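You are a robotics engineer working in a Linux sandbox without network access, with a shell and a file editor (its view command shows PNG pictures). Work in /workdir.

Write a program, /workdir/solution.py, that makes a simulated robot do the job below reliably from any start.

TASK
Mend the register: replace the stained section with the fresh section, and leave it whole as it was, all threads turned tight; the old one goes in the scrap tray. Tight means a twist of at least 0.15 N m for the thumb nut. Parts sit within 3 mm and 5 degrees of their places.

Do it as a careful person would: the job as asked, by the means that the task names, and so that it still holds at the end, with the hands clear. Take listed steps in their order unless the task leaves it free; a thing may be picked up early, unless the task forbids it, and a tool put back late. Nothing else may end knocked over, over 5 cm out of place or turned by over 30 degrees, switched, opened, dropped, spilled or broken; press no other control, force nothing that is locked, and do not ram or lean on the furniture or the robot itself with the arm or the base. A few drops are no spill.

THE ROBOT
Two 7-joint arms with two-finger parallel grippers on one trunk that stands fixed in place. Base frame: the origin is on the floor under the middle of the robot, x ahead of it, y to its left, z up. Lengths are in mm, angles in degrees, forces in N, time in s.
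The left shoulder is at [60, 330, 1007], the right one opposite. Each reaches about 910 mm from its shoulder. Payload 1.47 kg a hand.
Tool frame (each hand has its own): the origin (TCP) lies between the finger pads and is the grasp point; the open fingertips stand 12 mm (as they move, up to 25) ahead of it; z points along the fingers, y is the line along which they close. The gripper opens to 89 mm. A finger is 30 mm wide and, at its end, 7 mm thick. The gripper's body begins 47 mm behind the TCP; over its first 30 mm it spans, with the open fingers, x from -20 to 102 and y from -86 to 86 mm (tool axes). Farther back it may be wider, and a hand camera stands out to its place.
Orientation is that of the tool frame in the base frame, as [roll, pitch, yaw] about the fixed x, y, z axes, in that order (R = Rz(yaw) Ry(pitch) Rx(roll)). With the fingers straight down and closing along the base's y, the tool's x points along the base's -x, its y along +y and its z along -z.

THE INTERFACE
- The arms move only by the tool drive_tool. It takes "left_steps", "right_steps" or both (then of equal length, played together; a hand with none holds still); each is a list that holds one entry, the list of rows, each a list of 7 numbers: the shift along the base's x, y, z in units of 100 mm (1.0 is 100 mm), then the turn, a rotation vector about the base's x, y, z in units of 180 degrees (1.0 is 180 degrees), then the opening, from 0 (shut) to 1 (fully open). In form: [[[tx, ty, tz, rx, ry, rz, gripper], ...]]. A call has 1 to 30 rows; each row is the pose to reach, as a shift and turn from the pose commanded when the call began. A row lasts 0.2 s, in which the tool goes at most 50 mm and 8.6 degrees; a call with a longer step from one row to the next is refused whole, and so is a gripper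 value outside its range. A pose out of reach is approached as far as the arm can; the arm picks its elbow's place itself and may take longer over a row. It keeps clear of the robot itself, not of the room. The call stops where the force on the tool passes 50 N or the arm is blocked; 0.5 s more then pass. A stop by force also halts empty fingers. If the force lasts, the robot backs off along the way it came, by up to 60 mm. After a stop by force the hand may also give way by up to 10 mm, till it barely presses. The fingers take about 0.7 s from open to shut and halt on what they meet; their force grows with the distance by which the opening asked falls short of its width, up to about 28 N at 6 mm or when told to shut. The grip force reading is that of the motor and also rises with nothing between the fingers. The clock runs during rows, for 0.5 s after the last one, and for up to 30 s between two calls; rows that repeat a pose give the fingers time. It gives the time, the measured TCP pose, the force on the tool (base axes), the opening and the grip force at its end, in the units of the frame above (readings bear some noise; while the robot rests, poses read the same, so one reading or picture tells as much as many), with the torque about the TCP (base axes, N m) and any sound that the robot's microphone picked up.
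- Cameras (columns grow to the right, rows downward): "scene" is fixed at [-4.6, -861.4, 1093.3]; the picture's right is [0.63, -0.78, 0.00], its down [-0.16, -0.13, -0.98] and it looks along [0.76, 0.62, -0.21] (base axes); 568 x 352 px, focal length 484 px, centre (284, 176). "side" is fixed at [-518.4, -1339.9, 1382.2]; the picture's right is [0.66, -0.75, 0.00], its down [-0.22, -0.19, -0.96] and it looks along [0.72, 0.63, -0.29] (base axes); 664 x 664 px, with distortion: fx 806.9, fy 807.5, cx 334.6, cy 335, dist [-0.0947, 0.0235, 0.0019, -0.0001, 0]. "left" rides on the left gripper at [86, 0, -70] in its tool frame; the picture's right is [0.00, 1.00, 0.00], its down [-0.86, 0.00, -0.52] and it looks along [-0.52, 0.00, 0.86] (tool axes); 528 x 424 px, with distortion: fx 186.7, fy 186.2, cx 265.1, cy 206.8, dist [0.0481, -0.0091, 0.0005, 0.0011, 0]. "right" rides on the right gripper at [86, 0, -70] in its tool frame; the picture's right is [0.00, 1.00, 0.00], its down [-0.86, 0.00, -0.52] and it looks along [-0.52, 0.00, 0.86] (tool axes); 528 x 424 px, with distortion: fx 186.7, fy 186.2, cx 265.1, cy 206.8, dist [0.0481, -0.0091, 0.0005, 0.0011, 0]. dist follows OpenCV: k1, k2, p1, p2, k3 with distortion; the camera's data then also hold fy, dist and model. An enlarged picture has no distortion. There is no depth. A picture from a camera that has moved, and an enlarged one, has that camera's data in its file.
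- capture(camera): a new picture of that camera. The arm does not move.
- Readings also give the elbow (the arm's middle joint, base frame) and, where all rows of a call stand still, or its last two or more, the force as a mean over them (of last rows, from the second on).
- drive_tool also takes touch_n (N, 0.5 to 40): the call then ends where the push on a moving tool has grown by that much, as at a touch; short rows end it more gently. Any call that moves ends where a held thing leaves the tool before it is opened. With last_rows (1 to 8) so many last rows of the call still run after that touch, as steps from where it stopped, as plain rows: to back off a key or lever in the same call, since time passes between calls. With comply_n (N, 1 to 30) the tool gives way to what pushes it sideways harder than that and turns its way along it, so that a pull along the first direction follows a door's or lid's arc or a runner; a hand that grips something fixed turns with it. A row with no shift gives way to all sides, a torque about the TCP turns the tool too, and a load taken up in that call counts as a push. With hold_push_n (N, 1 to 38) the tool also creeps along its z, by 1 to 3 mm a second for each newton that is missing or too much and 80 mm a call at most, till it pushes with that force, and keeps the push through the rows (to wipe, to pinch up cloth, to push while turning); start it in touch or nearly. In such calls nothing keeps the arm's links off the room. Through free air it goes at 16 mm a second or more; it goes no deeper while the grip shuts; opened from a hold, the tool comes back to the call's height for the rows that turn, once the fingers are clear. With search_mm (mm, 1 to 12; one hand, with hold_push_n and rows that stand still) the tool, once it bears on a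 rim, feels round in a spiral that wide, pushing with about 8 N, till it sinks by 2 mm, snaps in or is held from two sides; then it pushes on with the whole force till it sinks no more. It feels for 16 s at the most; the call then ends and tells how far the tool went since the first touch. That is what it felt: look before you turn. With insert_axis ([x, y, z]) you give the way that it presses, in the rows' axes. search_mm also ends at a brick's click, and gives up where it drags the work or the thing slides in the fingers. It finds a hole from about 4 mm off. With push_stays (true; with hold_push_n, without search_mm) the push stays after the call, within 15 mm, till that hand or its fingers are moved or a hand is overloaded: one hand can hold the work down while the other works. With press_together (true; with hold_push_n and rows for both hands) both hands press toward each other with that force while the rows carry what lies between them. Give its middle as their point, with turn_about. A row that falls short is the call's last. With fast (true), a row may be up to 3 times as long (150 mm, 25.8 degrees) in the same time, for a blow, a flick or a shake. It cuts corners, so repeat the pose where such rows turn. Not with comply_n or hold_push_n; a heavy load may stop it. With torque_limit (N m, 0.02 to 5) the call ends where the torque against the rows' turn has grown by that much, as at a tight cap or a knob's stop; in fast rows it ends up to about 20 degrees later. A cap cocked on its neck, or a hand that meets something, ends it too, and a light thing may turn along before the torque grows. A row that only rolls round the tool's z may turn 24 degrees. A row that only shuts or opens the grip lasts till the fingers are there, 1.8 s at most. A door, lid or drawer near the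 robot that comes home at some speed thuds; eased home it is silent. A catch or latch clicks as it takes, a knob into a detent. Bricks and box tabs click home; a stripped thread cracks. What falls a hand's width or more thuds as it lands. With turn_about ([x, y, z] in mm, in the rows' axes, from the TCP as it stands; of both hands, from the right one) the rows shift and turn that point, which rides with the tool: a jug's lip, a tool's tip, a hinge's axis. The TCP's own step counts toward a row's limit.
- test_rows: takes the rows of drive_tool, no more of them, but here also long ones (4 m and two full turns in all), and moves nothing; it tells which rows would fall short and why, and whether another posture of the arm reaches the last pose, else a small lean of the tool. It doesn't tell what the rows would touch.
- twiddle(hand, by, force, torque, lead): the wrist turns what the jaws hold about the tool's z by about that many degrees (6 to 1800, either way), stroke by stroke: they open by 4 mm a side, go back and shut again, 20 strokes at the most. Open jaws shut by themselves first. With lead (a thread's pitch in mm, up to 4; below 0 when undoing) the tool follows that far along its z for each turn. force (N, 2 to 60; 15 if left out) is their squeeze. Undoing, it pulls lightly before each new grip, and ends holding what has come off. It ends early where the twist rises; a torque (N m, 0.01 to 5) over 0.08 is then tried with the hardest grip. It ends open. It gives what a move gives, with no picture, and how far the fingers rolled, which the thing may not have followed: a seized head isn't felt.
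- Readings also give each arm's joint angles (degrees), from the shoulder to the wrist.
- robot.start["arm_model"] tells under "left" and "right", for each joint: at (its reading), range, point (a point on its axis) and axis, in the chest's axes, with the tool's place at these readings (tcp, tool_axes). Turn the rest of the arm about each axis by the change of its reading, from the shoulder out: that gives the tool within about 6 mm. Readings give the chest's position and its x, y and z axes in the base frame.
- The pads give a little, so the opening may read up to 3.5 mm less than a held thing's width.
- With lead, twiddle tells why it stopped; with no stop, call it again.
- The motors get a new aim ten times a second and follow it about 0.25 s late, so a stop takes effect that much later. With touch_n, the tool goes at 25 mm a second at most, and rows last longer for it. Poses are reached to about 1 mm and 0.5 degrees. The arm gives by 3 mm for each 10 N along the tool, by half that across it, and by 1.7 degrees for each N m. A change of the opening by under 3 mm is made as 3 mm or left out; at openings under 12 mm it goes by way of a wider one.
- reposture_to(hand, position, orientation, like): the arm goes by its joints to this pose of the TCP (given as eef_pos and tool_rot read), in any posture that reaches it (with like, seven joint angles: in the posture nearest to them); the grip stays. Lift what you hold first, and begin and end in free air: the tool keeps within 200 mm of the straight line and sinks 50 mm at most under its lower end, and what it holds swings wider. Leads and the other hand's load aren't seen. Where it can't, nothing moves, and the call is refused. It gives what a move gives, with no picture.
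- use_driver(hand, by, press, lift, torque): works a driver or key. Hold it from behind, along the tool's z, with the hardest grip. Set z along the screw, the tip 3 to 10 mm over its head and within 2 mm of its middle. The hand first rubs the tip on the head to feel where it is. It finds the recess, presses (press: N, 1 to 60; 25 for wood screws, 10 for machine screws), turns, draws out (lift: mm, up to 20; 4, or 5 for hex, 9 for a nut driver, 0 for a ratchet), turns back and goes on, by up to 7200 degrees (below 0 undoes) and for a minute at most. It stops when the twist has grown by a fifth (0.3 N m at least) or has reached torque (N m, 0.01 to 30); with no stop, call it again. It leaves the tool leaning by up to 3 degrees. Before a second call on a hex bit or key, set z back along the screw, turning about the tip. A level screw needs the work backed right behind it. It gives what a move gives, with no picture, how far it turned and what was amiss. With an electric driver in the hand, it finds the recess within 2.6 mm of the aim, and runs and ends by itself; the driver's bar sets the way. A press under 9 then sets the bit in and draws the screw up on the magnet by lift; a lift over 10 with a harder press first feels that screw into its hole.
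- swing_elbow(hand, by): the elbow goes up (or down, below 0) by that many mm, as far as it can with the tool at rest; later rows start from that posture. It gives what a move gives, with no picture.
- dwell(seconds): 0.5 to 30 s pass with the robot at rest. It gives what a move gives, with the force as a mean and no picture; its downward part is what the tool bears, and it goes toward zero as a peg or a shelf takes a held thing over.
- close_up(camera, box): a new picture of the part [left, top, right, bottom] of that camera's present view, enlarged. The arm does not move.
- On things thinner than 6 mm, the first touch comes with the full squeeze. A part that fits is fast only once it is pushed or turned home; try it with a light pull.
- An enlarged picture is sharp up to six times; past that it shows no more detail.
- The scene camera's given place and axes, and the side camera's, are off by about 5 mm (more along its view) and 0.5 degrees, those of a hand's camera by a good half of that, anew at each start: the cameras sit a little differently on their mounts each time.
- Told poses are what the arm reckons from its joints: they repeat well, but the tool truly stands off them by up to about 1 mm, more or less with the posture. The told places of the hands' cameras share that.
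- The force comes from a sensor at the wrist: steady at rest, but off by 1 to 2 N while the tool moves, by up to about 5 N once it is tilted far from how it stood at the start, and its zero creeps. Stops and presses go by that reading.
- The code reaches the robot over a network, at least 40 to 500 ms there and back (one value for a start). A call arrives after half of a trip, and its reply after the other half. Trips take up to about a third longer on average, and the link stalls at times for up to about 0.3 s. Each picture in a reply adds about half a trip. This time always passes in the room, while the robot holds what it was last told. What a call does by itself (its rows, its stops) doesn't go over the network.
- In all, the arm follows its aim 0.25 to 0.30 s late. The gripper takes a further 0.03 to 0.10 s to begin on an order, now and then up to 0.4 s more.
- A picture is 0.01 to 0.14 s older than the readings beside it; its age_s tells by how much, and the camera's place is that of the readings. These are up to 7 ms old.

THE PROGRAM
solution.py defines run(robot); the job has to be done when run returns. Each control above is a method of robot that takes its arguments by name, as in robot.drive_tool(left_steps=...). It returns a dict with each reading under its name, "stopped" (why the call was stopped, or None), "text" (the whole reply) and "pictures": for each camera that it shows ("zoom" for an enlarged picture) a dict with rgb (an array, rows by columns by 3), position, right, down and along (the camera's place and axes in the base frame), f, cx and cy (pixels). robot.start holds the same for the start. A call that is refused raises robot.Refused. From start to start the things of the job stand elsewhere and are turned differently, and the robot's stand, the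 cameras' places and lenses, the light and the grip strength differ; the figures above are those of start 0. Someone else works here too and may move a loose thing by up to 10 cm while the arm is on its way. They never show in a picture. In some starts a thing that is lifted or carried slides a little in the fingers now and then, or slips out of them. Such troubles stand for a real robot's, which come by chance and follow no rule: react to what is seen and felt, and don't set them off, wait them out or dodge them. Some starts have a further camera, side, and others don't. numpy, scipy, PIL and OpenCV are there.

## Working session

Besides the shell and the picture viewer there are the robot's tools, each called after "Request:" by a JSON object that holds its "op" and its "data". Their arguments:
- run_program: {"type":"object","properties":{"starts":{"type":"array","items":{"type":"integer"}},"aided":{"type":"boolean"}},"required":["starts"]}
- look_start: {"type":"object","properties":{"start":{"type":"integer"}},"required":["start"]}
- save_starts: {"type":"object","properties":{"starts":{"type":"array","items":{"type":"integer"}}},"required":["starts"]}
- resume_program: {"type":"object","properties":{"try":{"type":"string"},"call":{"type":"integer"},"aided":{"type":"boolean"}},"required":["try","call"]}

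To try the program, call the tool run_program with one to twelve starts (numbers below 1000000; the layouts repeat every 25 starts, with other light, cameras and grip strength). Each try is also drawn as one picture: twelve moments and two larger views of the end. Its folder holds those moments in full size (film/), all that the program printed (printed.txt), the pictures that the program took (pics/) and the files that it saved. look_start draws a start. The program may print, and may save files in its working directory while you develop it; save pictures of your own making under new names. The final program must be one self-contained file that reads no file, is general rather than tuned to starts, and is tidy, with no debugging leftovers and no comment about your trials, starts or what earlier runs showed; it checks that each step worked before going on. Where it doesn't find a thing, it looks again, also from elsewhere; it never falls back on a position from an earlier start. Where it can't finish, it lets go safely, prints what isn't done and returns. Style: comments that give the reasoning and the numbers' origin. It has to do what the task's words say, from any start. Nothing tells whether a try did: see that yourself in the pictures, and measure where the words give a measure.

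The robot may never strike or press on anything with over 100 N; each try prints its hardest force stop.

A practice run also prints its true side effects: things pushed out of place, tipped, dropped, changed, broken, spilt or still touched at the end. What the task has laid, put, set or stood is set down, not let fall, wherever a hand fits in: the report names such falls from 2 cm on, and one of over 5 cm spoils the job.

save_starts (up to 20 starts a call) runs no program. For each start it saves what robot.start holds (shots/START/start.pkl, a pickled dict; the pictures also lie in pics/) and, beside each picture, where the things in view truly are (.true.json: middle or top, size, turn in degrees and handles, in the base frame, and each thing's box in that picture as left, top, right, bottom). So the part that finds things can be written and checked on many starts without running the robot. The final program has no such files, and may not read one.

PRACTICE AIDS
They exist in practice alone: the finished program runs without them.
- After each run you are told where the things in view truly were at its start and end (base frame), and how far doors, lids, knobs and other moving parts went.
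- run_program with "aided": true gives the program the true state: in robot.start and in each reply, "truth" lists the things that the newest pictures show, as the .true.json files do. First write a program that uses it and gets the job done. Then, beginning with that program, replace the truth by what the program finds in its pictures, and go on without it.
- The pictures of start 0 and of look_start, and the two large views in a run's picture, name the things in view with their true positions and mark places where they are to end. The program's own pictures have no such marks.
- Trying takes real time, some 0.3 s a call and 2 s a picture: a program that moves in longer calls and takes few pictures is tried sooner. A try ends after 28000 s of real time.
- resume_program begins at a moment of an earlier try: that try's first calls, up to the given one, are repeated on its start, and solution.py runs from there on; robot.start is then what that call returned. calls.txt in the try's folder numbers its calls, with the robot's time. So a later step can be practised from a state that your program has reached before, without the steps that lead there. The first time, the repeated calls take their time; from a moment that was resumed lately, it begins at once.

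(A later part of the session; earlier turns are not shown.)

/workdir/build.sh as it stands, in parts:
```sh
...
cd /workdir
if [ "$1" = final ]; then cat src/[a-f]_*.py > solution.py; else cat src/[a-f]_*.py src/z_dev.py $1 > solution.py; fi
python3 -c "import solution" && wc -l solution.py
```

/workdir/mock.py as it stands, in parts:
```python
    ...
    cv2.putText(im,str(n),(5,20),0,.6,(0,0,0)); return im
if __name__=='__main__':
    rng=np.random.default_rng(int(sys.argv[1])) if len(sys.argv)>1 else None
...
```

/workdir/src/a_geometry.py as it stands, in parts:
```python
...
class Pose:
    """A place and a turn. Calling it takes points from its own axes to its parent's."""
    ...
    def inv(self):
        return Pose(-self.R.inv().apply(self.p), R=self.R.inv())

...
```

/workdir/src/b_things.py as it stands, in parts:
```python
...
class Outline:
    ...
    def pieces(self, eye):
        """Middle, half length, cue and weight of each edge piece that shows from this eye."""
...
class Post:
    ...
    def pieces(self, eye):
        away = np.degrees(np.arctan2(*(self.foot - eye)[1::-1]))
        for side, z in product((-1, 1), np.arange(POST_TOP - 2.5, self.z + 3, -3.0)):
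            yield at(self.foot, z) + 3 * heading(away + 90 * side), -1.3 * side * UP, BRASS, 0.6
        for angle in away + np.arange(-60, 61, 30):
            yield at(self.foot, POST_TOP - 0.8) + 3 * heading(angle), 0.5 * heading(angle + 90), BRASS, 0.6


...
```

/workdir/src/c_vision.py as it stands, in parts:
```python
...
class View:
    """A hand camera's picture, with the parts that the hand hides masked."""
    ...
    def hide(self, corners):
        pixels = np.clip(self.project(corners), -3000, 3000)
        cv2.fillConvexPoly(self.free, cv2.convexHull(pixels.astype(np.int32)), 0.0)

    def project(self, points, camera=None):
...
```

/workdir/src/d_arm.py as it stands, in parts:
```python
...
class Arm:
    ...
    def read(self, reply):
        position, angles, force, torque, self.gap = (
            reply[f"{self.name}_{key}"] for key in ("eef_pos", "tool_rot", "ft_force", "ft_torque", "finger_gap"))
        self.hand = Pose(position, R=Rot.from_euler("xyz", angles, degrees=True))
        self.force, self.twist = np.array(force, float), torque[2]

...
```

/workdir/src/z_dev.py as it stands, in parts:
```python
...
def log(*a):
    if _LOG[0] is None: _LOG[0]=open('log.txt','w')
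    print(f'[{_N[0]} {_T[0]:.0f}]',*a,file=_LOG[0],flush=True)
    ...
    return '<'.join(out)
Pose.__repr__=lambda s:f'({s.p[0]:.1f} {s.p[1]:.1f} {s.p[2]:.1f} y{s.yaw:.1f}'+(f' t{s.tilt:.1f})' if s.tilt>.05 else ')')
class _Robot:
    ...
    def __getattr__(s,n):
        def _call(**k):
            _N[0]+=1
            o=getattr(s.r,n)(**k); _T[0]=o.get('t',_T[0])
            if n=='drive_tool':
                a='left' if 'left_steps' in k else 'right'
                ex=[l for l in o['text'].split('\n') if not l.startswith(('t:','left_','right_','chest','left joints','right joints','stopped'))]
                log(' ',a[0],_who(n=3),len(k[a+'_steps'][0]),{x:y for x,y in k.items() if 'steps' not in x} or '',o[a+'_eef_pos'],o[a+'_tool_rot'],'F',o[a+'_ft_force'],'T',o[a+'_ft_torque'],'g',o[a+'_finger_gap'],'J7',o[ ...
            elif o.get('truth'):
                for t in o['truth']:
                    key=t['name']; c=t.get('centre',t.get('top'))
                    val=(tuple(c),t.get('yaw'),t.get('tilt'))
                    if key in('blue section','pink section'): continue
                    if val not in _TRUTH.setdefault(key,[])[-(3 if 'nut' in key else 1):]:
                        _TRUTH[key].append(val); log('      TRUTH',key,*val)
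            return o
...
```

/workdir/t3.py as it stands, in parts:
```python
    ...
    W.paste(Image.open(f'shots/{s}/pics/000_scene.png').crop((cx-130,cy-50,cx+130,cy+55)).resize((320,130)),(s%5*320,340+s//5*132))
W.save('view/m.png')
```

```bash
cd /workdir && cat > tv.py <<'E'
import json,glob,time,pickle,sys,os
from PIL import Image
exec(''.join(open(f).read() for f in sorted(glob.glob('/workdir/src/[a-f]_*.py'))))
np.set_printoptions(precision=2,suppress=True,linewidth=160)
Pose.__repr__=lambda s:f'({s.p[0]:.1f} {s.p[1]:.1f} {s.p[2]:.1f} y{s.yaw:.1f}'+(f' t{s.tilt:.1f})' if s.tilt>.05 else ')')
P=lambda t:Pose(t[0],R=Rot.from_quat(t[1]))
def load(run,m):
    f=glob.glob(f'runs/{run}/pics/{m["n"]:03d}_*.png')[0]
    p=json.load(open(f.replace('.png','.json'))); p['rgb']=np.array(Image.open(f).convert('RGB'))
    v=View(p,m['mount'],P(m['hand']),m['gap']); v.rgb=p['rgb']; v.n=m['n']; v.hand=P(m['hand'])
    if m['load'] is not None: v.hide(m['load'])
    return v
def shape_of(f):
    out=[]
    for c,d in f['shape']:
        o=object.__new__(globals()[c]); o.__dict__.update(d); out.append(o)
    return out
def fits(run): return pickle.load(open(f'runs/{run}/fits.pkl','rb'))
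def draw(v,shape,pose,k=1,text='',gamma=.8):
    rgb=255*(v.rgb/255.)**gamma
    im=cv2.resize((rgb*(0.75+0.25*v.free[...,None])+np.array([0,0,50])*(1-v.free[...,None])).clip(0,255).astype(np.uint8),None,fx=k,fy=k,interpolation=cv2.INTER_CUBIC if k>=1 else cv2.INTER_AREA)
    for o in shape if pose else ():
        for m,h,c,w in o.pieces(pose.inv()(v.camera.p)):
            a,b=v.project(pose(np.array([m-h*.6,m+h*.6])))
            if max(abs(a).max(),abs(b).max())<3000: cv2.line(im,tuple((((a+.5)*k-.5)*16).astype(int).tolist()),tuple((((b+.5)*k-.5)*16).astype(int).tolist()),(255,0,255),1,cv2.LINE_AA,4)
    cv2.putText(im,f'{v.n} {text}',(3,14),0,.5,(0,255,255),1,cv2.LINE_AA)
    return im
def sheet(ims,cols,f='view/m.png'):
    h=max(i.shape[0] for i in ims); w=max(i.shape[1] for i in ims)
    W=np.zeros((h*((len(ims)+cols-1)//cols),w*cols,3),np.uint8)
    for k,i in enumerate(ims): W[k//cols*h:k//cols*h+i.shape[0],k%cols*w:k%cols*w+i.shape[1]]=i
    Image.fromarray(W).save(f)
if __name__=='__main__':
    ims=[]; n=sum('start' not in a for a in sys.argv[1:]); k=1 if n<=6 else .75
    for a in sys.argv[1:]:
        if 'start' in a: run=a; F=fits(run); continue
        fs=[(f,m) for f in F for m in f['views'] if m['n']==int(a)]
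        f,m=max(fs[::-1],key=lambda x:x[0]['q']); ims.append(draw(load(run,m),shape_of(f),f['out'] and P(f['out']),k,f"{f['who'][:16]} q={f['q']:.2f}"))
    sheet(ims,3 if k==1 else 4)
E
grep -v "^\[[0-9 ]*\]   [lr] " runs/010_start9/log.txt | grep -v "STATE" | sed -n '/take_cover_off/,$p' | cut -c1-190 | head -70
```

```text
[148 281] STEP take_cover_off
[150 284]       TRUTH thumb nut (597.0, -161.0, 746.0) 176.0 0
[150 284]       TRUTH scrap tray (724.0, -272.0, 745.0) -95.0 None
[150 284]       TRUTH scrap tray (724.0, -272.0, 753.0) -95.0 0
[150 284]     fit look<approach<reach_for<pick [150] (598.1 -2.3 740.8 y-89.1) -> (597.3 -2.2 740.8 y-87.6) q=0.95 
[150 284]     fit look<approach<reach_for<pick [150] (597.3 -2.2 740.8 y92.4) -> (597.4 -2.2 740.7 y92.5) q=0.60 
[154 291] MISHAP the cover slipped out of the fingers
[158 295]       TRUTH register front board (597.0, -3.0, 789.0) -88.0 0
[158 295]       TRUTH thumb nut (576.0, 194.0, 746.0) -175.0 0
[158 295]       TRUTH scrap tray (724.0, -272.0, 745.0) -95.0 None
[158 295]       TRUTH scrap tray (724.0, -272.0, 753.0) -95.0 0
[160 297]       TRUTH scrap tray (724.0, -272.0, 745.0) -95.0 None
[160 297]       TRUTH scrap tray (724.0, -272.0, 753.0) -95.0 0
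[162 300]       TRUTH scrap tray (724.0, -272.0, 745.0) -95.0 None
[162 300]       TRUTH scrap tray (724.0, -272.0, 753.0) -95.0 0
[162 300]     spot search<approach<reach_for<pick [158, 160, 162] (596.7 -2.4 784.4 y-87.8 t0.3) q=0.93 1.6s
[164 303]       TRUTH scrap tray (724.0, -272.0, 745.0) -95.0 None
[164 303]       TRUTH scrap tray (724.0, -272.0, 753.0) -95.0 0
[164 303]     fit look<approach<reach_for<pick [164] (596.7 -2.4 784.4 y-87.8 t0.3) -> (597.0 -2.0 784.4 y-87.7 t0.3) q=0.99 
[164 303]     fit look<approach<reach_for<pick [164] (597.0 -2.0 784.4 y92.3 t0.3) -> (597.1 -2.1 784.4 y92.2 t0.3) q=0.56 
[172 312]       TRUTH register front board (597.0, -3.0, 820.0) -88.0 0
[172 312]       TRUTH stained section (598.0, -3.0, 780.0) -88.0 0
[172 312]       TRUTH scrap tray (724.0, -272.0, 745.0) -95.0 None
[172 312]       TRUTH scrap tray (724.0, -272.0, 753.0) -95.0 0
[172 312]     fit check_grip<lift<pick<take_cover_off [172] (597.3 -2.5 815.3 y-87.9 t0.3) -> (598.0 -3.0 815.9 y-87.9 t0.4) q=1.00 
[172 312]     fit check_grip<lift<pick<take_cover_off [172] (598.0 -3.0 815.9 y-87.9 t0.4) -> (598.0 -3.0 815.9 y-87.9 t0.4) q=1.00 
[176 316]       TRUTH register front board (707.0, -102.0, 757.0) -103.0 1
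[176 316]       TRUTH scrap tray (724.0, -272.0, 745.0) -95.0 None
[176 316]       TRUTH scrap tray (724.0, -272.0, 753.0) -95.0 0
[176 316]       TRUTH register leaflet (1057.0, -363.0, 864.0) -91.0 0
[176 316]     fit check_grip<set_down<take_cover_off [176] (707.1 -99.7 753.2 y-102.7 t0.3) -> (707.7 -102.3 752.8 y-102.8 t0.2) q=1.00 
[176 316]     fit check_grip<set_down<take_cover_off [176] (707.7 -102.3 752.8 y-102.8 t0.2) -> (707.7 -102.3 752.8 y-102.8 t0.2) q=1.00 
[180 322] STEP scrap_stained
[182 324]       TRUTH register front board (707.0, -99.0, 745.0) -103.0 0
[182 324]       TRUTH scrap tray (724.0, -272.0, 745.0) -95.0 None
[182 324]       TRUTH scrap tray (724.0, -272.0, 753.0) -95.0 0
[182 324]     fit look<approach<scrap_stained [182] (734.5 -286.3 740.8 y174.5) -> (724.3 -273.6 740.7 y173.9) q=0.78 
[182 324]     fit look<approach<scrap_stained [182] (724.3 -273.6 740.7 y-6.1) -> (724.1 -272.8 740.7 y-5.3) q=0.93 
[184 325]       TRUTH scrap tray (724.0, -272.0, 745.0) -95.0 None
[184 325]       TRUTH scrap tray (724.0, -272.0, 753.0) -95.0 0
[184 325]     fit look<approach<scrap_stained [184] (724.1 -272.8 740.8 y-5.3) -> (724.4 -272.5 740.7 y-5.3) q=1.00 
[184 325]     fit look<approach<scrap_stained [184] (724.4 -272.5 740.7 y174.7) -> (724.4 -272.5 740.7 y174.7) q=1.00 
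[186 328]       TRUTH scrap tray (724.0, -272.0, 745.0) -95.0 None
[186 328]       TRUTH scrap tray (724.0, -272.0, 753.0) -95.0 0
[186 328]     fit look<approach<reach_for<pick [186] (597.3 -2.2 740.8 y-87.6) -> (597.8 -2.5 740.8 y-88.0) q=0.71 
[186 328]     fit look<approach<reach_for<pick [186] (597.8 -2.5 740.8 y92.0) -> (599.2 -1.6 740.7 y92.6) q=0.37 
[187 328]       TRUTH scrap tray (724.0, -272.0, 745.0) -95.0 None
[187 328]       TRUTH scrap tray (724.0, -272.0, 753.0) -95.0 0
[187 328]     spot look<approach<reach_for<pick [187] (671.2 -76.1 740.8 y77.4) q=0.37 0.3s
[194 338]       TRUTH stained section (598.0, -3.0, 819.0) -88.0 0
[194 338]       TRUTH scrap tray (724.0, -272.0, 745.0) -95.0 None
[194 338]       TRUTH scrap tray (724.0, -272.0, 753.0) -95.0 0
[194 338]     fit check_grip<lift<pick<scrap_stained [194] (597.9 -2.8 814.2 y-88.2) -> (597.1 -3.3 814.1 y-88.2 t0.5) q=0.88 
[194 338]     fit check_grip<lift<pick<scrap_stained [194] (597.1 -3.3 814.1 y-88.2 t0.5) -> (597.0 -3.1 814.4 y-88.1 t0.3) q=0.88 
[198 343]       TRUTH stained section (724.0, -273.0, 783.0) 175.0 0
[198 343]       TRUTH scrap tray (724.0, -272.0, 745.0) -95.0 None
[198 343]       TRUTH scrap tray (724.0, -272.0, 753.0) -95.0 0
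[198 343]     fit check_grip<set_down<scrap_stained [198] (723.9 -271.3 778.6 y174.9 t0.2) -> (724.7 -272.0 779.5 y175.0 t0.5) q=0.83 
[198 343]     fit check_grip<set_down<scrap_stained [198] (724.7 -272.0 779.5 y175.0 t0.5) -> (724.6 -272.0 779.5 y175.0 t0.5) q=0.83 
[202 349] STEP put_plate_on fresh section 34.7 fresh
[205 356]       TRUTH stained section (723.0, -272.0, 749.0) 175.0 0
[205 356]       TRUTH scrap tray (724.0, -272.0, 745.0) -95.0 None
[205 356]       TRUTH scrap tray (724.0, -272.0, 753.0) -95.0 0
[205 356]     fit look<approach<reach_for<pick [205] (705.4 139.7 740.1 y-20.9) -> (705.9 141.0 740.2 y-20.8) q=1.00 
[205 356]     fit look<approach<reach_for<pick [205] (705.9 141.0 740.2 y159.2) -> (706.2 141.8 740.2 y159.2) q=0.81 
[211 363]       TRUTH fresh section (706.0, 141.0, 757.0) -21.0 0
[211 363]       TRUTH scrap tray (724.0, -272.0, 745.0) -95.0 None
[211 363]       TRUTH scrap tray (724.0, -272.0, 753.0) -95.0 0
[211 363]     fit check_grip<lift<pick<put_plate_on [211] (705.5 141.4 751.4 y-20.9 t0.1) -> (705.9 140.5 752.6 y-21.0 t0.3) q=1.00 
[211 363]     fit check_grip<lift<pick<put_plate_on [211] (705.9 140.5 752.6 y-21.0 t0.3) -> (705.9 140.5 752.6 y-21.0 t0.3) q=1.00 
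```

```bash
cd /workdir && python3 - <<'E'
s=open('src/z_dev.py').read()
s=s.replace("if key in('blue section','pink section'): continue","if 'centre' not in t or key not in('register back board','register front board','thumb nut','stained section','fresh section','scrap tray'): continue")
open('src/z_dev.py','w').write(s)
E
cat > lg <<'E'
#!/bin/bash
# lg run from to [all]
awk -v a=$2 -v b=$3 '{n=substr($1,2)+0} n>=a&&n<=b' /workdir/runs/$1/log.txt | grep -v "STATE\|miniature\|leaflet\|brass knob\|TRUTH scrap tray.*None" | if [ -z "$4" ]; then grep -v "^\[[0-9 ]*\]   [lr] "; else cat; fi | sed 's/  */ /g; s/, / /g; s/\.0\([ )]\)/\1/g; s/approach<reach_for/ar/' | cut -c1-${W:-200}
E
chmod +x lg; ./lg 010_start0 205 330 | grep -v "scrap tray" | head -50; echo; ./lg 010_start9 212 345 | grep -v "scrap tray" | head -60
```

```text
[207 436] TRUTH stained section (733 -442 788) 172 1
[207 436] fit check_grip<set_down<scrap_stained [207] (733.7 -442 784.6 y172 t0.1) -> (733.9 -441.8 784.4 y172.1 t0.2) q=0.84 
[207 436] fit check_grip<set_down<scrap_stained [207] (733.9 -441.8 784.4 y172.1 t0.2) -> (733.9 -441.7 784.4 y172.1 t0.4) q=0.87 
[211 444] STEP put_plate_on fresh section 34.7 fresh
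[213 446] TRUTH stained section (734 -442 755) 171 0
[213 446] fit look<ar<pick [213] (707.8 -154.8 746.2 y55.3) -> (707.5 -156 746.3 y55.2) q=1.00 
[213 446] fit look<ar<pick [213] (707.5 -156 746.3 y-124.8) -> (706.7 -155.5 746.3 y-124.8) q=0.72 
[218 454] TRUTH fresh section (709 -155 763) 56 0
[218 454] fit check_grip<lift<pick<put_plate_on [218] (708.5 -156 758.4 y55.3) -> (709.1 -155.8 758.7 y55.7 t0.4) q=1.00 
[218 454] fit check_grip<lift<pick<put_plate_on [218] (709.1 -155.8 758.7 y55.7 t0.4) -> (709.1 -155.8 758.6 y55.7 t0.4) q=1.00 
[223 460] TRUTH fresh section (679 -32 826) -70 0
[223 460] fit look<sight_posts<put_plate_on [223] (622.7 -3.2 746.2 y-86.9) -> (628 -7.5 746.2 y-87.3) q=0.39 
[223 460] fit look<sight_posts<put_plate_on [223] (628 -7.5 746.2 y92.7) -> (627.2 -7.1 746.2 y93.8) q=0.12 
[224 460] TRUTH fresh section (679 -32 825) -70 0
[224 460] spot look<sight_posts<put_plate_on [224] (500.1 6.7 746.2 y173.1) q=0.35 0.2s
[224 460] MISHAP the register is not where it stood
[228 466] TRUTH fresh section (712 -161 763) -130 0
[228 466] fit check_grip<set_down<park<clear_hands [228] (711.5 -159.9 758.1 y-130.1 t0.1) -> (710.9 -160.6 758.9 y-130.1 t0.1) q=1.00 
[228 466] fit check_grip<set_down<park<clear_hands [228] (710.9 -160.6 758.9 y-130.1 t0.1) -> (710.9 -160.6 758.9 y-130.1 t0.1) q=1.00 
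[234 474] TRUTH fresh section (713 -160 751) -130 0
[238 480] spot search<ar<pick [234 236 238] (621.2 -2.9 740.6 y-86.6 t0.8) q=0.58 5.0s
[244 492] spot search<ar<pick [240 242 244] (737.3 -406.5 747.8 y-7.6 t4.5) q=0.36 4.5s
[250 504] spot search<ar<pick [246 248 250] (787.9 -189.5 793.4 y-98.6 t6.3) q=0.37 4.4s
[256 515] spot search<ar<pick [252 254 256] (578.6 -341.8 757 y76.8 t5) q=0.35 4.5s
[256 515] MISHAP the register is not to be seen
[262 526] spot search<ar<pick [258 260 262] (755.3 -151.4 803.7 y-97.8 t4.5) q=0.32 5.1s
[268 540] spot search<ar<pick [264 266 268] (736.2 -403.8 750.7 y-8.6 t6.1) q=0.42 4.8s
[274 552] spot search<ar<pick [270 272 274] (788.3 -189.8 793.9 y-98.1 t6.6) q=0.35 4.4s
[280 563] spot search<ar<pick [276 278 280] (577.7 -343.4 756.3 y76.6 t5.3) q=0.40 4.3s
[280 563] MISHAP the register is not to be seen
[286 576] spot search<ar<pick [282 284 286] (469.7 36.2 745.7 y172 t2.8) q=0.38 4.8s
[292 589] spot search<ar<pick [288 290 292] (737.5 -406.4 747.6 y-7.4 t4.9) q=0.38 4.4s
[298 600] spot search<ar<pick [294 296 298] (788.4 -188.4 794.3 y-98.2 t7.1) q=0.37 4.7s
[304 612] spot search<ar<pick [300 302 304] (576.8 -350.4 757.3 y76.8 t5.1) q=0.39 4.2s
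[304 612] MISHAP the register is not to be seen
[310 623] spot search<ar<pick [306 308 310] (764.3 -153 795.2 y-97.1 t2.9) q=0.33 4.4s
[316 636] spot search<ar<pick [312 314 316] (736.5 -405.3 748.8 y-7.9 t5.2) q=0.39 4.6s
[322 646] spot search<ar<pick [318 320 322] (633.2 -10.8 753.5 y-81.6 t4.6) q=0.41 4.6s
[328 659] spot search<ar<pick [324 326 328] (576.5 -351 757 y76.7 t5.2) q=0.36 4.3s
[328 659] MISHAP the register is not to be seen

[215 369] TRUTH fresh section (657 51 819) -87 0
[215 369] fit look<sight_posts<put_plate_on [215] (597.8 -2.5 740.1 y-88) -> (593.4 -6.3 740.2 y-94.8) q=0.39 
[215 369] fit look<sight_posts<put_plate_on [215] (593.4 -6.3 740.2 y85.2) -> (592.8 -7 740.2 y84.3) q=0.17 
[216 369] spot look<sight_posts<put_plate_on [216] (577.7 13.9 740.1 y85) q=0.49 0.3s
[216 369] MISHAP the register is not where it stood
[220 373] TRUTH fresh section (698 123 756) -73 0
[220 373] fit check_grip<set_down<park<clear_hands [220] (697.9 122.3 752.5 y-72.8 t0.4) -> (698.4 122.6 752.6 y-72.8 t0.3) q=1.00 
[220 373] fit check_grip<set_down<park<clear_hands [220] (698.4 122.6 752.6 y-72.8 t0.3) -> (698.4 122.6 752.6 y-72.8 t0.3) q=1.00 
[228 386] TRUTH fresh section (698 121 745) -73 0
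[232 391] spot search<ar<pick [228 230 232] (596.4 -2.8 733.4 y-87.6 t1.2) q=0.64 4.7s
[234 397] fit look<ar<pick [234] (596.4 -2.8 733.4 y-87.6 t1.2) -> (596.6 -3.3 733.4 y-87.7 t1.2) q=0.68 
[234 397] fit look<ar<pick [234] (596.6 -3.3 733.4 y92.3 t1.2) -> (598.1 -4.1 733.3 y92.2 t1.2) q=0.46 
[235 397] spot look<ar<pick [235] (597.4 -5.2 733.4 y-87.8) q=0.70 0.2s
[240 406] MISHAP the fingers met something on their way to the register
[245 415] fit look<ar<pick [245] (698.3 120.9 740.1 y-72.8) -> (698.1 121 740.2 y-72.8) q=0.86 
[245 415] fit look<ar<pick [245] (698.1 121 740.2 y107.2) -> (699 121.2 740.2 y107.2) q=0.74 
[250 421] TRUTH fresh section (698 121 758) -73 0
[250 421] fit check_grip<lift<pick<put_plate_on [250] (698 121.4 752.5 y-72.7) -> (697.6 120.9 754.2 y-72.8 t0.4) q=1.00 
[250 421] fit check_grip<lift<pick<put_plate_on [250] (697.6 120.9 754.2 y-72.8 t0.4) -> (697.6 120.9 754.2 y-72.8 t0.4) q=1.00 
[254 425] TRUTH fresh section (656 50 819) -88 2
[254 425] fit look<sight_posts<put_plate_on [254] (596.6 -3.3 733.4 y-87.7 t1.2) -> (596.2 -2.7 733.4 y-87.9 t1.2) q=0.73 
[254 425] fit look<sight_posts<put_plate_on [254] (596.2 -2.7 733.4 y92.1 t1.2) -> (597.5 -1.9 733.3 y92 t1.2) q=0.20 
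[256 425] fit sight_posts<put_plate_on [255 256] (596.2 -2.7 733.4 y-87.9 t1.2) -> (595.9 -2.8 733.4 y-88.2 t1.2) q=0.90 
[258 427] TRUTH fresh section (597 -2 819) -88 2
[258 427] fit check_grip<slip_over_posts<put_plate_on [258] (597.4 -1.8 816 y-88 t1.4) -> (597.1 -2 815.3 y-88.1 t1.5) q=1.00 
[258 427] fit check_grip<slip_over_posts<put_plate_on [258] (597.1 -2 815.3 y-88.1 t1.5) -> (597.1 -2 815.4 y-88.1 t1.6) q=1.00 
[260 427] fit slip_over_posts<put_plate_on [259 260] (597.1 -2 815.4 y-88.1 t1.6) -> (597.1 -2.1 815.4 y-88.1 t1.6) q=1.00 
[266 435] MISHAP the fresh section does not go over the posts
[271 440] TRUTH yellow section (598 -3 771) -88 0
[271 440] TRUTH fresh section (704 126 757) -88 1
[271 440] fit check_grip<set_down<park<clear_hands [271] (703.2 125.4 753.2 y-88.1 t0.3) -> (703.7 126 753.4 y-88.1 t0.1) q=1.00 
[271 440] fit check_grip<set_down<park<clear_hands [271] (703.7 126 753.4 y-88.1 t0.1) -> (703.7 126 753.4 y-88.1 t0.1) q=1.00 
[277 446] TRUTH fresh section (703 125 745) -88 0
[277 446] fit look<ar<pick [277] (703.2 125.2 742.8 y-88.1 t0.4) -> (703.2 125.2 742.8 y-88.1 t0.4) q=1.00 
[277 446] fit look<ar<pick [277] (703.2 125.2 742.8 y91.9 t0.4) -> (704.2 125.4 742.8 y92 t0.4) q=0.75 
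[284 454] TRUTH fresh section (703 125 755) -88 0
[284 454] fit check_grip<lift<pick<put_plate_on [284] (702.7 125.3 752.1 y-88 t0.4) -> (702.4 124.9 751.4 y-88 t0.5) q=1.00 
[284 454] fit check_grip<lift<pick<put_plate_on [284] (702.4 124.9 751.4 y-88 t0.5) -> (702.4 124.9 751.4 y-88 t0.4) q=1.00 
[288 458] TRUTH fresh section (655 49 818) -88 1
[288 458] fit look<sight_posts<put_plate_on [288] (595.9 -2.8 733.4 y-88.2 t1.2) -> (596 -2.6 733.4 y-87.6 t1.2) q=0.70 
[288 458] fit look<sight_posts<put_plate_on [288] (596 -2.6 733.4 y92.4 t1.2) -> (596.9 -1.6 733.4 y92.5 t1.2) q=0.17 
[289 458] spot look<sight_posts<put_plate_on [289] (571.9 21.8 733.4 y85) q=0.50 0.3s
[291 458] fit sight_posts<put_plate_on [290 291] (596 -2.6 733.4 y-87.6 t1.2) -> (596.1 -2.6 733.4 y-88 t1.2) q=0.95 
[293 460] TRUTH fresh section (597 -3 819) -88 1
[293 460] fit check_grip<slip_over_posts<put_plate_on [293] (597 -2.5 815.5 y-88.2 t1.3) -> (596.5 -2.7 814.9 y-88.3 t1.2) q=1.00 
[293 460] fit check_grip<slip_over_posts<put_plate_on [293] (596.5 -2.7 814.9 y-88.3 t1.2) -> (596.5 -2.7 814.9 y-88.3 t1.2) q=1.00 
[295 460] fit slip_over_posts<put_plate_on [294 295] (596.5 -2.7 814.9 y-88.3 t1.2) -> (596.4 -3.1 814.9 y-88.3 t1.2) q=1.00 
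[302 470] MISHAP the fresh section does not go over the posts
[304 473] MISHAP the fresh section slipped out of the fingers
[306 475] TRUTH register back board (597 -2 772) -88 0
[306 475] TRUTH yellow section (598 -2 771) -88 0
[306 475] TRUTH fresh section (693 103 745) -90 0
[310 480] spot search<ar<pick [306 308 310] (692.8 103.2 742.2 y-90.6 t1.2) q=0.90 1.4s
[312 483] fit look<ar<pick [312] (692.8 103.2 740.1 y-90.6) -> (692.4 102.8 740.2 y-90.6) q=1.00 
[312 483] fit look<ar<pick [312] (692.4 102.8 740.2 y89.4) -> (693.4 102.9 740.2 y89.4) q=0.82 
[320 492] TRUTH fresh section (692 102 756) -90 0
[320 492] fit check_grip<lift<pick<put_plate_on [320] (692.4 102.9 751.3 y-90.6 t0.1) -> (692.2 102.7 752.9 y-90.7 t0.2) q=1.00 
[320 492] fit check_grip<lift<pick<put_plate_on [320] (692.2 102.7 752.9 y-90.7 t0.2) -> (692.2 102.7 752.9 y-90.7 t0.2) q=1.00 
[325 496] TRUTH fresh section (673 27 818) -89 1
[325 496] fit look<sight_posts<put_plate_on [325] (596.1 -2.6 733.4 y-88 t1.2) -> (595.9 -1.5 733.4 y-88 t1.2) q=0.76 
```

```bash
cd /workdir && W=170 ./lg 010_start0 79 103 all | grep -v "TRUTH\|regrip" ; W=170 ./lg 010_start0 114 157 all | grep -v "TRUTH\|regrip"; python3 tv.py 010_start0 3 4 7 45 104 223 010_start9 186 254 255 256 259 260
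```

```text
[79 140] l settle<reach_for<take_nut_off 4 [638.2 52.3 847.6] [-180 -0.1 0.4] F [0.2 -0.1 0.3] T [0.02 0.03 0.0] g 35.6 J7 24.6 
[80 141] l settle<reach_for<take_nut_off 1 [637.5 51.4 847.0] [-180 -0.1 0.4] F [0.2 -0.2 0.0] T [0.03 0.04 0.0] g 35.6 J7 24.7 
[81 143] l lower<reach_for<take_nut_off 5 {'touch_n': 3.0} [637.2 51.7 827.1] [-180 -0.1 0.4] F [-0.1 -0.1 0.0] T [0.02 -0.01 0.0] g 35.6 J7 24.7 
[83 147] l turn_nut<take_nut_off 1 [636.8 51.3 827.1] [-179.8 0.4 -149.7] F [-2.8 1.1 5.7] T [0.1 0.11 -0.06] g 23.1 J7 -113.5 
[84 152] l turn_nut<take_nut_off 18 [637.3 52.5 827.1] [179.8 0.3 120.6] F [-1.1 1 4.2] T [0.04 0.1 -0.02] g 22.4 J7 134.1 
[86 160] l turn_nut<take_nut_off 12 [636.4 52.7 828.1] [-179.9 -0.1 120.6] F [-1.6 1.7 1.3] T [0.04 0.02 0.02] g 22.4 J7 134.8 
[88 168] l turn_nut<take_nut_off 12 [636.2 51.9 828.6] [-179.9 0.4 120.6] F [-1.3 0.7 0.1] T [0.03 -0.06 0.03] g 22 J7 134.1 
[90 176] l turn_nut<take_nut_off 12 [637.2 51.7 828.8] [-180 0.3 120.5] F [-0.5 -0.5 -0.7] T [0.01 -0.04 0.0] g 22 J7 134.6 
[92 184] l turn_nut<take_nut_off 12 [636.7 52.6 830.0] [180 0.1 120.8] F [-1.2 1.5 0.4] T [0.08 0.01 0.0] g 22 J7 134.6 
[94 192] l turn_nut<take_nut_off 12 [637.2 52.4 831.0] [180 0 120.4] F [-0.2 -0.8 -1.3] T [0.15 0 -0.01] g 22 J7 134.8 
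[96 201] l turn_nut<take_nut_off 12 [637.1 52.3 832.6] [-179.9 0.1 120.7] F [-0.4 0.4 0.0] T [0.08 -0.03 0.02] g 22 J7 134.8 
[98 210] l turn_nut<take_nut_off 12 [636.8 51.7 832.9] [179.9 0.3 120.4] F [0 -0.7 -1.0] T [0.18 -0.02 0.03] g 22 J7 134.1 
[100 218] l turn_nut<take_nut_off 12 [636.8 51.7 833.7] [-179.8 0.2 120.5] F [-0.4 -0.3 -0.7] T [0.06 -0.05 0.02] g 22.4 J7 134.8 
[101 219] l take_nut_off 1 [637 52 835.8] [-179.9 0.2 120.5] F [-0.3 -0.3 -0.4] T [0.05 -0.04 0.0] g 22.4 J7 134.8 
[102 220] l take_nut_off 3 [636.9 51.8 836.5] [-179.8 0.2 120.5] F [0 -0.5 -0.5] T [0.07 0 0.01] g 22.4 J7 134.9 
[103 222] l lift<take_nut_off 3 {'touch_n': 10} [637.5 51.7 849.5] [-179.9 0.2 120.5] F [-0.2 -0.3 -0.5] T [0.06 -0.03 0.01] g 22.4 J7 135.2 
[114 244] r settle<reach_for<take_nut_off 4 [641 -57.7 846.6] [-180 -0.1 62.2] F [-0.7 0.6 0.6] T [-0.07 -0.08 0.01] g 36.3 J7 -12.2 
[115 246] r lower<reach_for<take_nut_off 6 {'touch_n': 3.0} [640.7 -57.6 826.1] [179.9 -0.1 62.2] F [-0.3 -0.1 -0.3] T [0.01 -0.02 0.01] g 36.3 J7 -11.4 
[117 251] r turn_nut<take_nut_off 1 [640.8 -57.6 826.5] [180 0 -117.6] F [-3.6 -1.7 6.0] T [-0.09 0.08 0.05] g 23.1 J7 163.4 
[118 256] r turn_nut<take_nut_off 18 [641.4 -56.9 827.4] [179.8 0.1 151.9] F [0.7 1.6 3.2] T [-0.18 0.03 -0.02] g 22 J7 -96.3 
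[120 263] r turn_nut<take_nut_off 12 [641.5 -58.4 828.2] [179.9 0.1 152.2] F [0.6 -0.6 0.2] T [-0.04 -0.06 -0.02] g 22 J7 -96.7 
[122 271] r turn_nut<take_nut_off 12 [641.2 -58 829.5] [179.9 0.1 152.3] F [0.3 0.5 0.0] T [-0.16 -0.02 -0.02] g 22 J7 -96.6 
[124 279] r turn_nut<take_nut_off 12 [641.1 -58.1 829.7] [179.8 0 152.4] F [-0.1 0.9 0.2] T [-0.06 -0.02 0.01] g 22 J7 -96.7 
[126 287] r turn_nut<take_nut_off 12 [641.1 -57.3 830.1] [180 0.1 152.2] F [-0.1 1.4 0.2] T [-0.11 -0.05 -0.01] g 22 J7 -96.5 
[128 294] r turn_nut<take_nut_off 12 [641 -57.4 832.1] [179.8 0 152.4] F [-0.8 1.2 0.0] T [-0.06 -0.03 -0.03] g 22.4 J7 -96.8 
[130 302] r turn_nut<take_nut_off 12 [641.4 -58 832.3] [179.8 0 152.4] F [0.3 0.3 -0.1] T [-0.05 -0.01 -0.03] g 22.4 J7 -96.8 
[132 311] r turn_nut<take_nut_off 12 [640.7 -56.7 833.4] [179.9 0.2 152.3] F [0.4 -0.3 0.0] T [-0.05 -0.04 0.01] g 22.4 J7 -96.3 
[134 319] r turn_nut<take_nut_off 12 [641 -57.1 833.4] [179.8 0 152.5] F [-1.4 1.2 0.1] T [-0.11 -0.11 0.01] g 22.4 J7 -96.6 
[135 320] r take_nut_off 1 [640.8 -57.3 836.8] [179.8 0 152.4] F [-0.6 0.3 -0.5] T [-0.05 -0.08 0.0] g 22.4 J7 -96.6 
[136 321] r take_nut_off 3 [640.7 -57.1 836.6] [179.8 0 152.4] F [-0.6 0.3 -0.4] T [-0.04 -0.07 0.0] g 22.4 J7 -96.6 
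[137 322] r take_nut_off 1 [640.8 -57.1 834.0] [179.8 0 152.4] F [-0.1 0.5 -0.3] T [-0.08 -0.01 0.0] g 22.4 J7 -96.5 
[139 330] r turn_nut<take_nut_off 12 [640.5 -57 834.1] [179.8 -0.1 152.3] F [-0.1 0.7 0.1] T [-0.09 -0.09 0.0] g 22 J7 -96.5 
[140 331] r take_nut_off 1 [640.4 -57.1 836.3] [179.8 -0.1 152.2] F [-0.5 0.4 -0.6] T [-0.06 -0.07 -0.01] g 22 J7 -96.4 
[141 332] r take_nut_off 3 [640.5 -57.1 836.3] [179.8 -0.1 152.2] F [-0.5 0.5 -0.6] T [-0.07 -0.07 -0.01] g 22 J7 -96.4 
[142 333] r take_nut_off 1 [640.6 -57.3 834.1] [179.8 -0.1 152.1] F [-0.4 0.4 -0.5] T [-0.06 -0.05 0.0] g 22 J7 -96.3 
[144 341] r turn_nut<take_nut_off 12 [640.8 -57.2 834.2] [179.8 0.2 152.6] F [-0.1 0.6 -0.2] T [-0.08 -0.01 -0.01] g 22 J7 -96.6 
[145 342] r take_nut_off 1 [640.8 -57.1 836.4] [179.8 0.2 152.4] F [-0.4 0.3 -0.3] T [-0.04 -0.05 -0.01] g 22 J7 -96.4 
[146 344] r take_nut_off 3 [640.8 -57.1 836.2] [179.8 0.2 152.4] F [-0.3 0.4 -0.4] T [-0.06 -0.04 -0.01] g 22 J7 -96.4 
[147 344] r take_nut_off 1 [640.7 -56.9 834.0] [179.8 0.2 152.4] F [-0.4 0.2 -0.5] T [-0.02 -0.05 0.0] g 22 J7 -96.4 
[149 352] r turn_nut<take_nut_off 12 [640.9 -57.6 834.2] [-180 -0.1 152.2] F [-0.5 0.5 0.1] T [-0.07 -0.06 -0.01] g 22 J7 -96.4 
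[150 353] r take_nut_off 1 [640.8 -57.4 836.2] [180 -0.1 152.0] F [-0.1 0.6 -0.6] T [-0.09 0 0.0] g 22 J7 -96.3 
[151 355] r take_nut_off 3 [640.8 -57.4 836.0] [180 -0.1 152.0] F [-0.1 0.7 -0.6] T [-0.1 0 0.0] g 22 J7 -96.3 
[152 356] r take_nut_off 1 [640.7 -57.2 833.8] [180 -0.1 152.0] F [0.1 0.4 -0.2] T [-0.06 0.03 0.0] g 22 J7 -96.2 
[154 364] r turn_nut<take_nut_off 12 [640.4 -57.2 834.6] [179.9 0 152.5] F [-0.2 0.5 0.0] T [-0.08 -0.02 0.0] g 22 J7 -96.5 
[155 364] r take_nut_off 1 [640.5 -57 836.6] [179.9 0 152.3] F [-0.3 0.2 -0.4] T [-0.03 -0.02 0.0] g 22 J7 -96.4 
[156 366] r take_nut_off 3 [640.5 -57.1 836.3] [179.9 0 152.3] F [-0.3 0.2 -0.3] T [-0.04 -0.03 0.0] g 22 J7 -96.3 
[157 367] r lift<take_nut_off 3 {'touch_n': 10} [641 -56.7 849.5] [179.9 -0.1 152.3] F [-0.4 0.3 -0.6] T [-0.04 -0.05 -0.01] g 22 J7 -96.7 Traceback (most recent call last):
  File "/workdir/tv.py", line 38, in <module>
    f,m=max(fs[::-1],key=lambda x:x[0]['q']); ims.append(draw(load(run,m),shape_of(f),f['out'] and P(f['out']),k,f"{f['who'][:16]} q={f['q']:.2f}"))
                                                              ~~~~^^^^^^^
  File "/workdir/tv.py", line 8, in load
    f=glob.glob(f'runs/{run}/pics/{m["n"]:03d}_*.png')[0]
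      ~~~~~~~~~~~~~~~~~~~~~~~~~~~~~~~~~~~~~~~~~~~~~~~~^^^
IndexError: list index out of range
```

View /workdir/view/m.png

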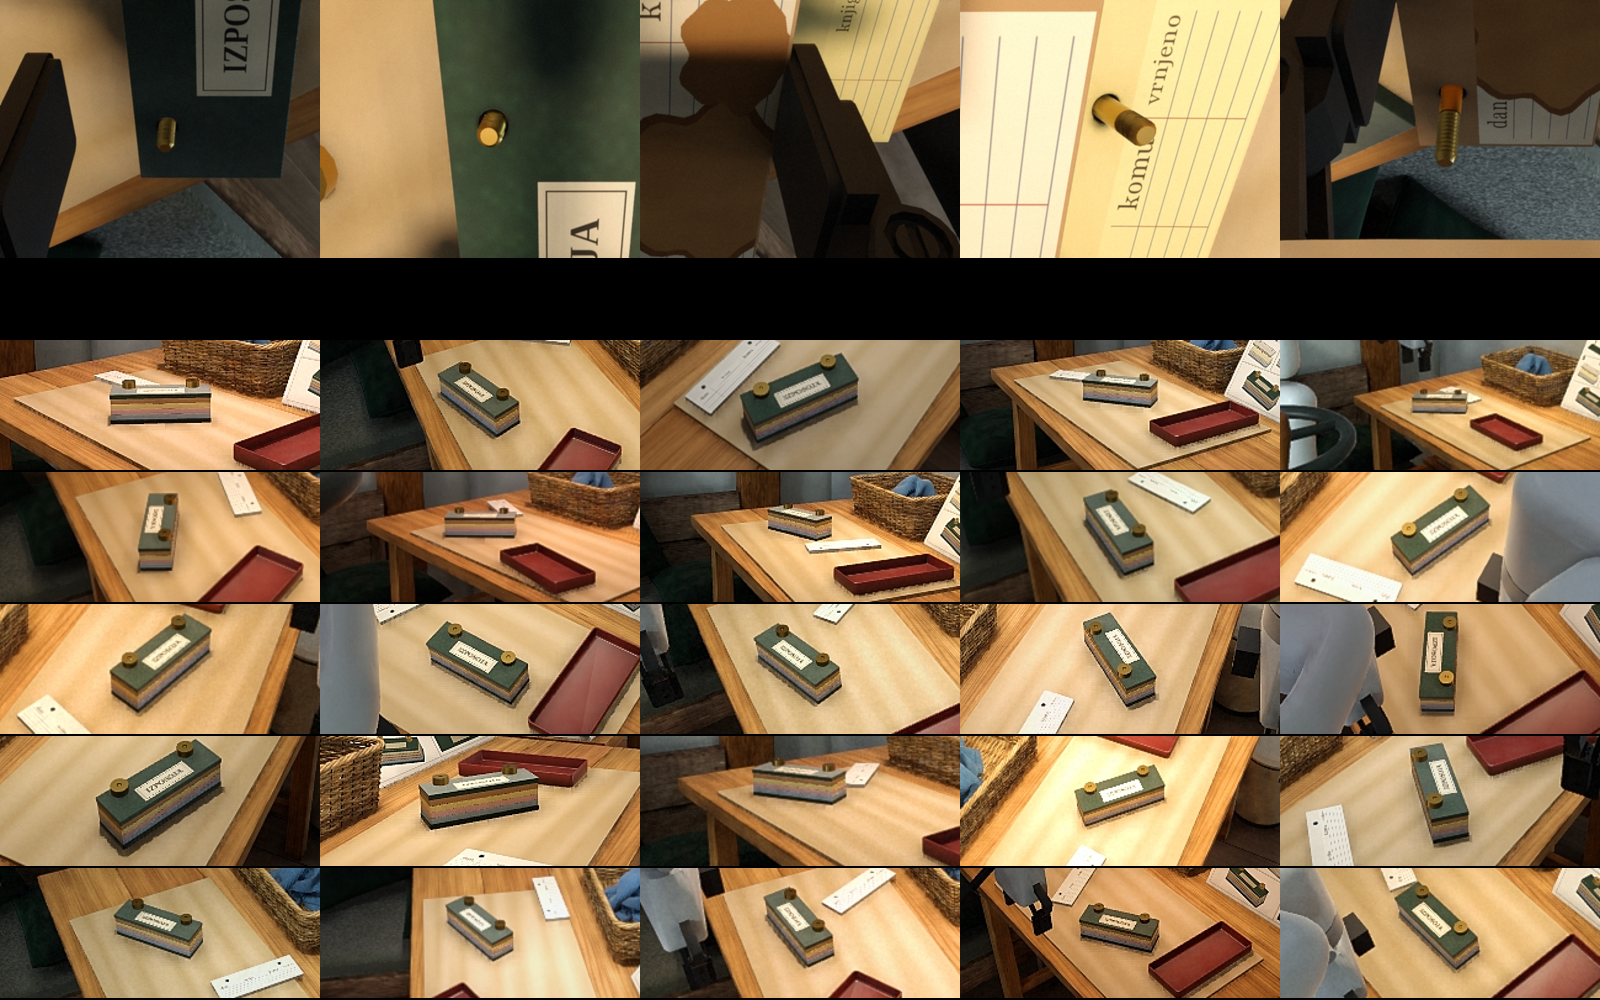

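```bash
cd /workdir && ls runs/010_start0/pics/*.png | xargs -n1 basename | tr '\n' ' '; echo; ls runs/010_start9/pics/*.png | xargs -n1 basename | tr '\n' ' '; df -h /workdir | tail -1; du -sh runs/010_start0; python3 tv.py 010_start9 254 255 256 259 260 288
```

```text
000_left.png 000_right.png 000_scene.png 000_side.png 003_right.png 004_left.png 008_right.png 009_left.png 027_zoom.png 041_zoom.png 044_zoom.png 046_zoom.png 049_zoom.png 051_zoom.png 055_zoom.png 058_zoom.png 060_zoom.png 062_zoom.png 065_zoom.png 068_zoom.png 081_zoom.png 088_zoom.png 090_zoom.png 099_zoom.png 132_zoom.png 134_zoom.png 142_zoom.png 195_zoom.png 199_zoom.png 207_zoom.png 214_zoom.png 219_zoom.png 226_zoom.png 227_right.png 229_zoom.png 231_zoom.png 240_zoom.png 247_zoom.png 253_zoom.png 259_zoom.png 264_zoom.png 265_right.png 269_zoom.png 275_right.png 278_right.png 280_right.png 282_right.png 284_right.png 286_right.png 288_right.png 290_right.png 293_right.png 295_right.png 297_right.png 299_right.png 301_right.png 303_right.png 305_right.png 308_right.png 310_right.png 312_right.png 314_right.png 316_right.png 318_right.png 320_right.png 322_right.png 325_right.png 327_right.png 329_right.png 331_right.png 333_right.png 335_right.png 337_right.png 340_right.png 342_right.png 344_right.png 346_right.png 348_right.png 350_right.png 352_right.png 354_right.png 356_right.png 359_right.png 361_right.png 363_right.png 365_right.png 367_right.png 369_right.png 371_right.png 373_right.png 375_right.png 378_right.png 380_right.png 382_right.png 384_zoom.png 385_right.png 390_zoom.png 392_zoom.png 398_zoom.png 407_zoom.png 411_zoom.png 412_zoom.png 413_zoom.png 415_zoom.png 416_zoom.png 417_zoom.png 
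000_left.png 000_right.png 000_scene.png 000_side.png 003_right.png 004_left.png 022_zoom.png 041_zoom.png 043_zoom.png 045_zoom.png 048_zoom.png 050_zoom.png 054_zoom.png 055_left.png 058_zoom.png 060_zoom.png 062_zoom.png 065_zoom.png 067_zoom.png 073_zoom.png 080_zoom.png 087_zoom.png 123_zoom.png 128_zoom.png 139_zoom.png 172_zoom.png 176_zoom.png 182_zoom.png 191_right.png 193_right.png 195_right.png 198_zoom.png 206_zoom.png 210_zoom.png 217_zoom.png 219_zoom.png 221_zoom.png 222_right.png 230_zoom.png 234_zoom.png 242_zoom.png 248_zoom.png 252_zoom.png 253_left.png 257_zoom.png 266_right.png 268_right.png 270_right.png 273_zoom.png 274_right.png 284_zoom.png 290_zoom.png 294_zoom.png 295_zoom.png 296_zoom.png 298_zoom.png 299_zoom.png 300_zoom.png 311_zoom.png 318_zoom.png 325_zoom.png 329_zoom.png 330_left.png 331_zoom.png 332_zoom.png 334_zoom.png 335_zoom.png 336_zoom.png 348_left.png 350_left.png 352_left.png 354_zoom.png 363_zoom.png 368_zoom.png 369_zoom.png 370_zoom.png 372_zoom.png 373_zoom.png 374_zoom.png /dev/vda        252G  1.7G   80G   2% /
36M	runs/010_start0Traceback (most recent call last):
  File "/workdir/tv.py", line 38, in <module>
    f,m=max(fs[::-1],key=lambda x:x[0]['q']); ims.append(draw(load(run,m),shape_of(f),f['out'] and P(f['out']),k,f"{f['who'][:16]} q={f['q']:.2f}"))
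                                                              ~~~~^^^^^^^
  File "/workdir/tv.py", line 8, in load
    f=glob.glob(f'runs/{run}/pics/{m["n"]:03d}_*.png')[0]
      ~~~~~~~~~~~~~~~~~~~~~~~~~~~~~~~~~~~~~~~~~~~~~~~~^^^
IndexError: list index out of range
```

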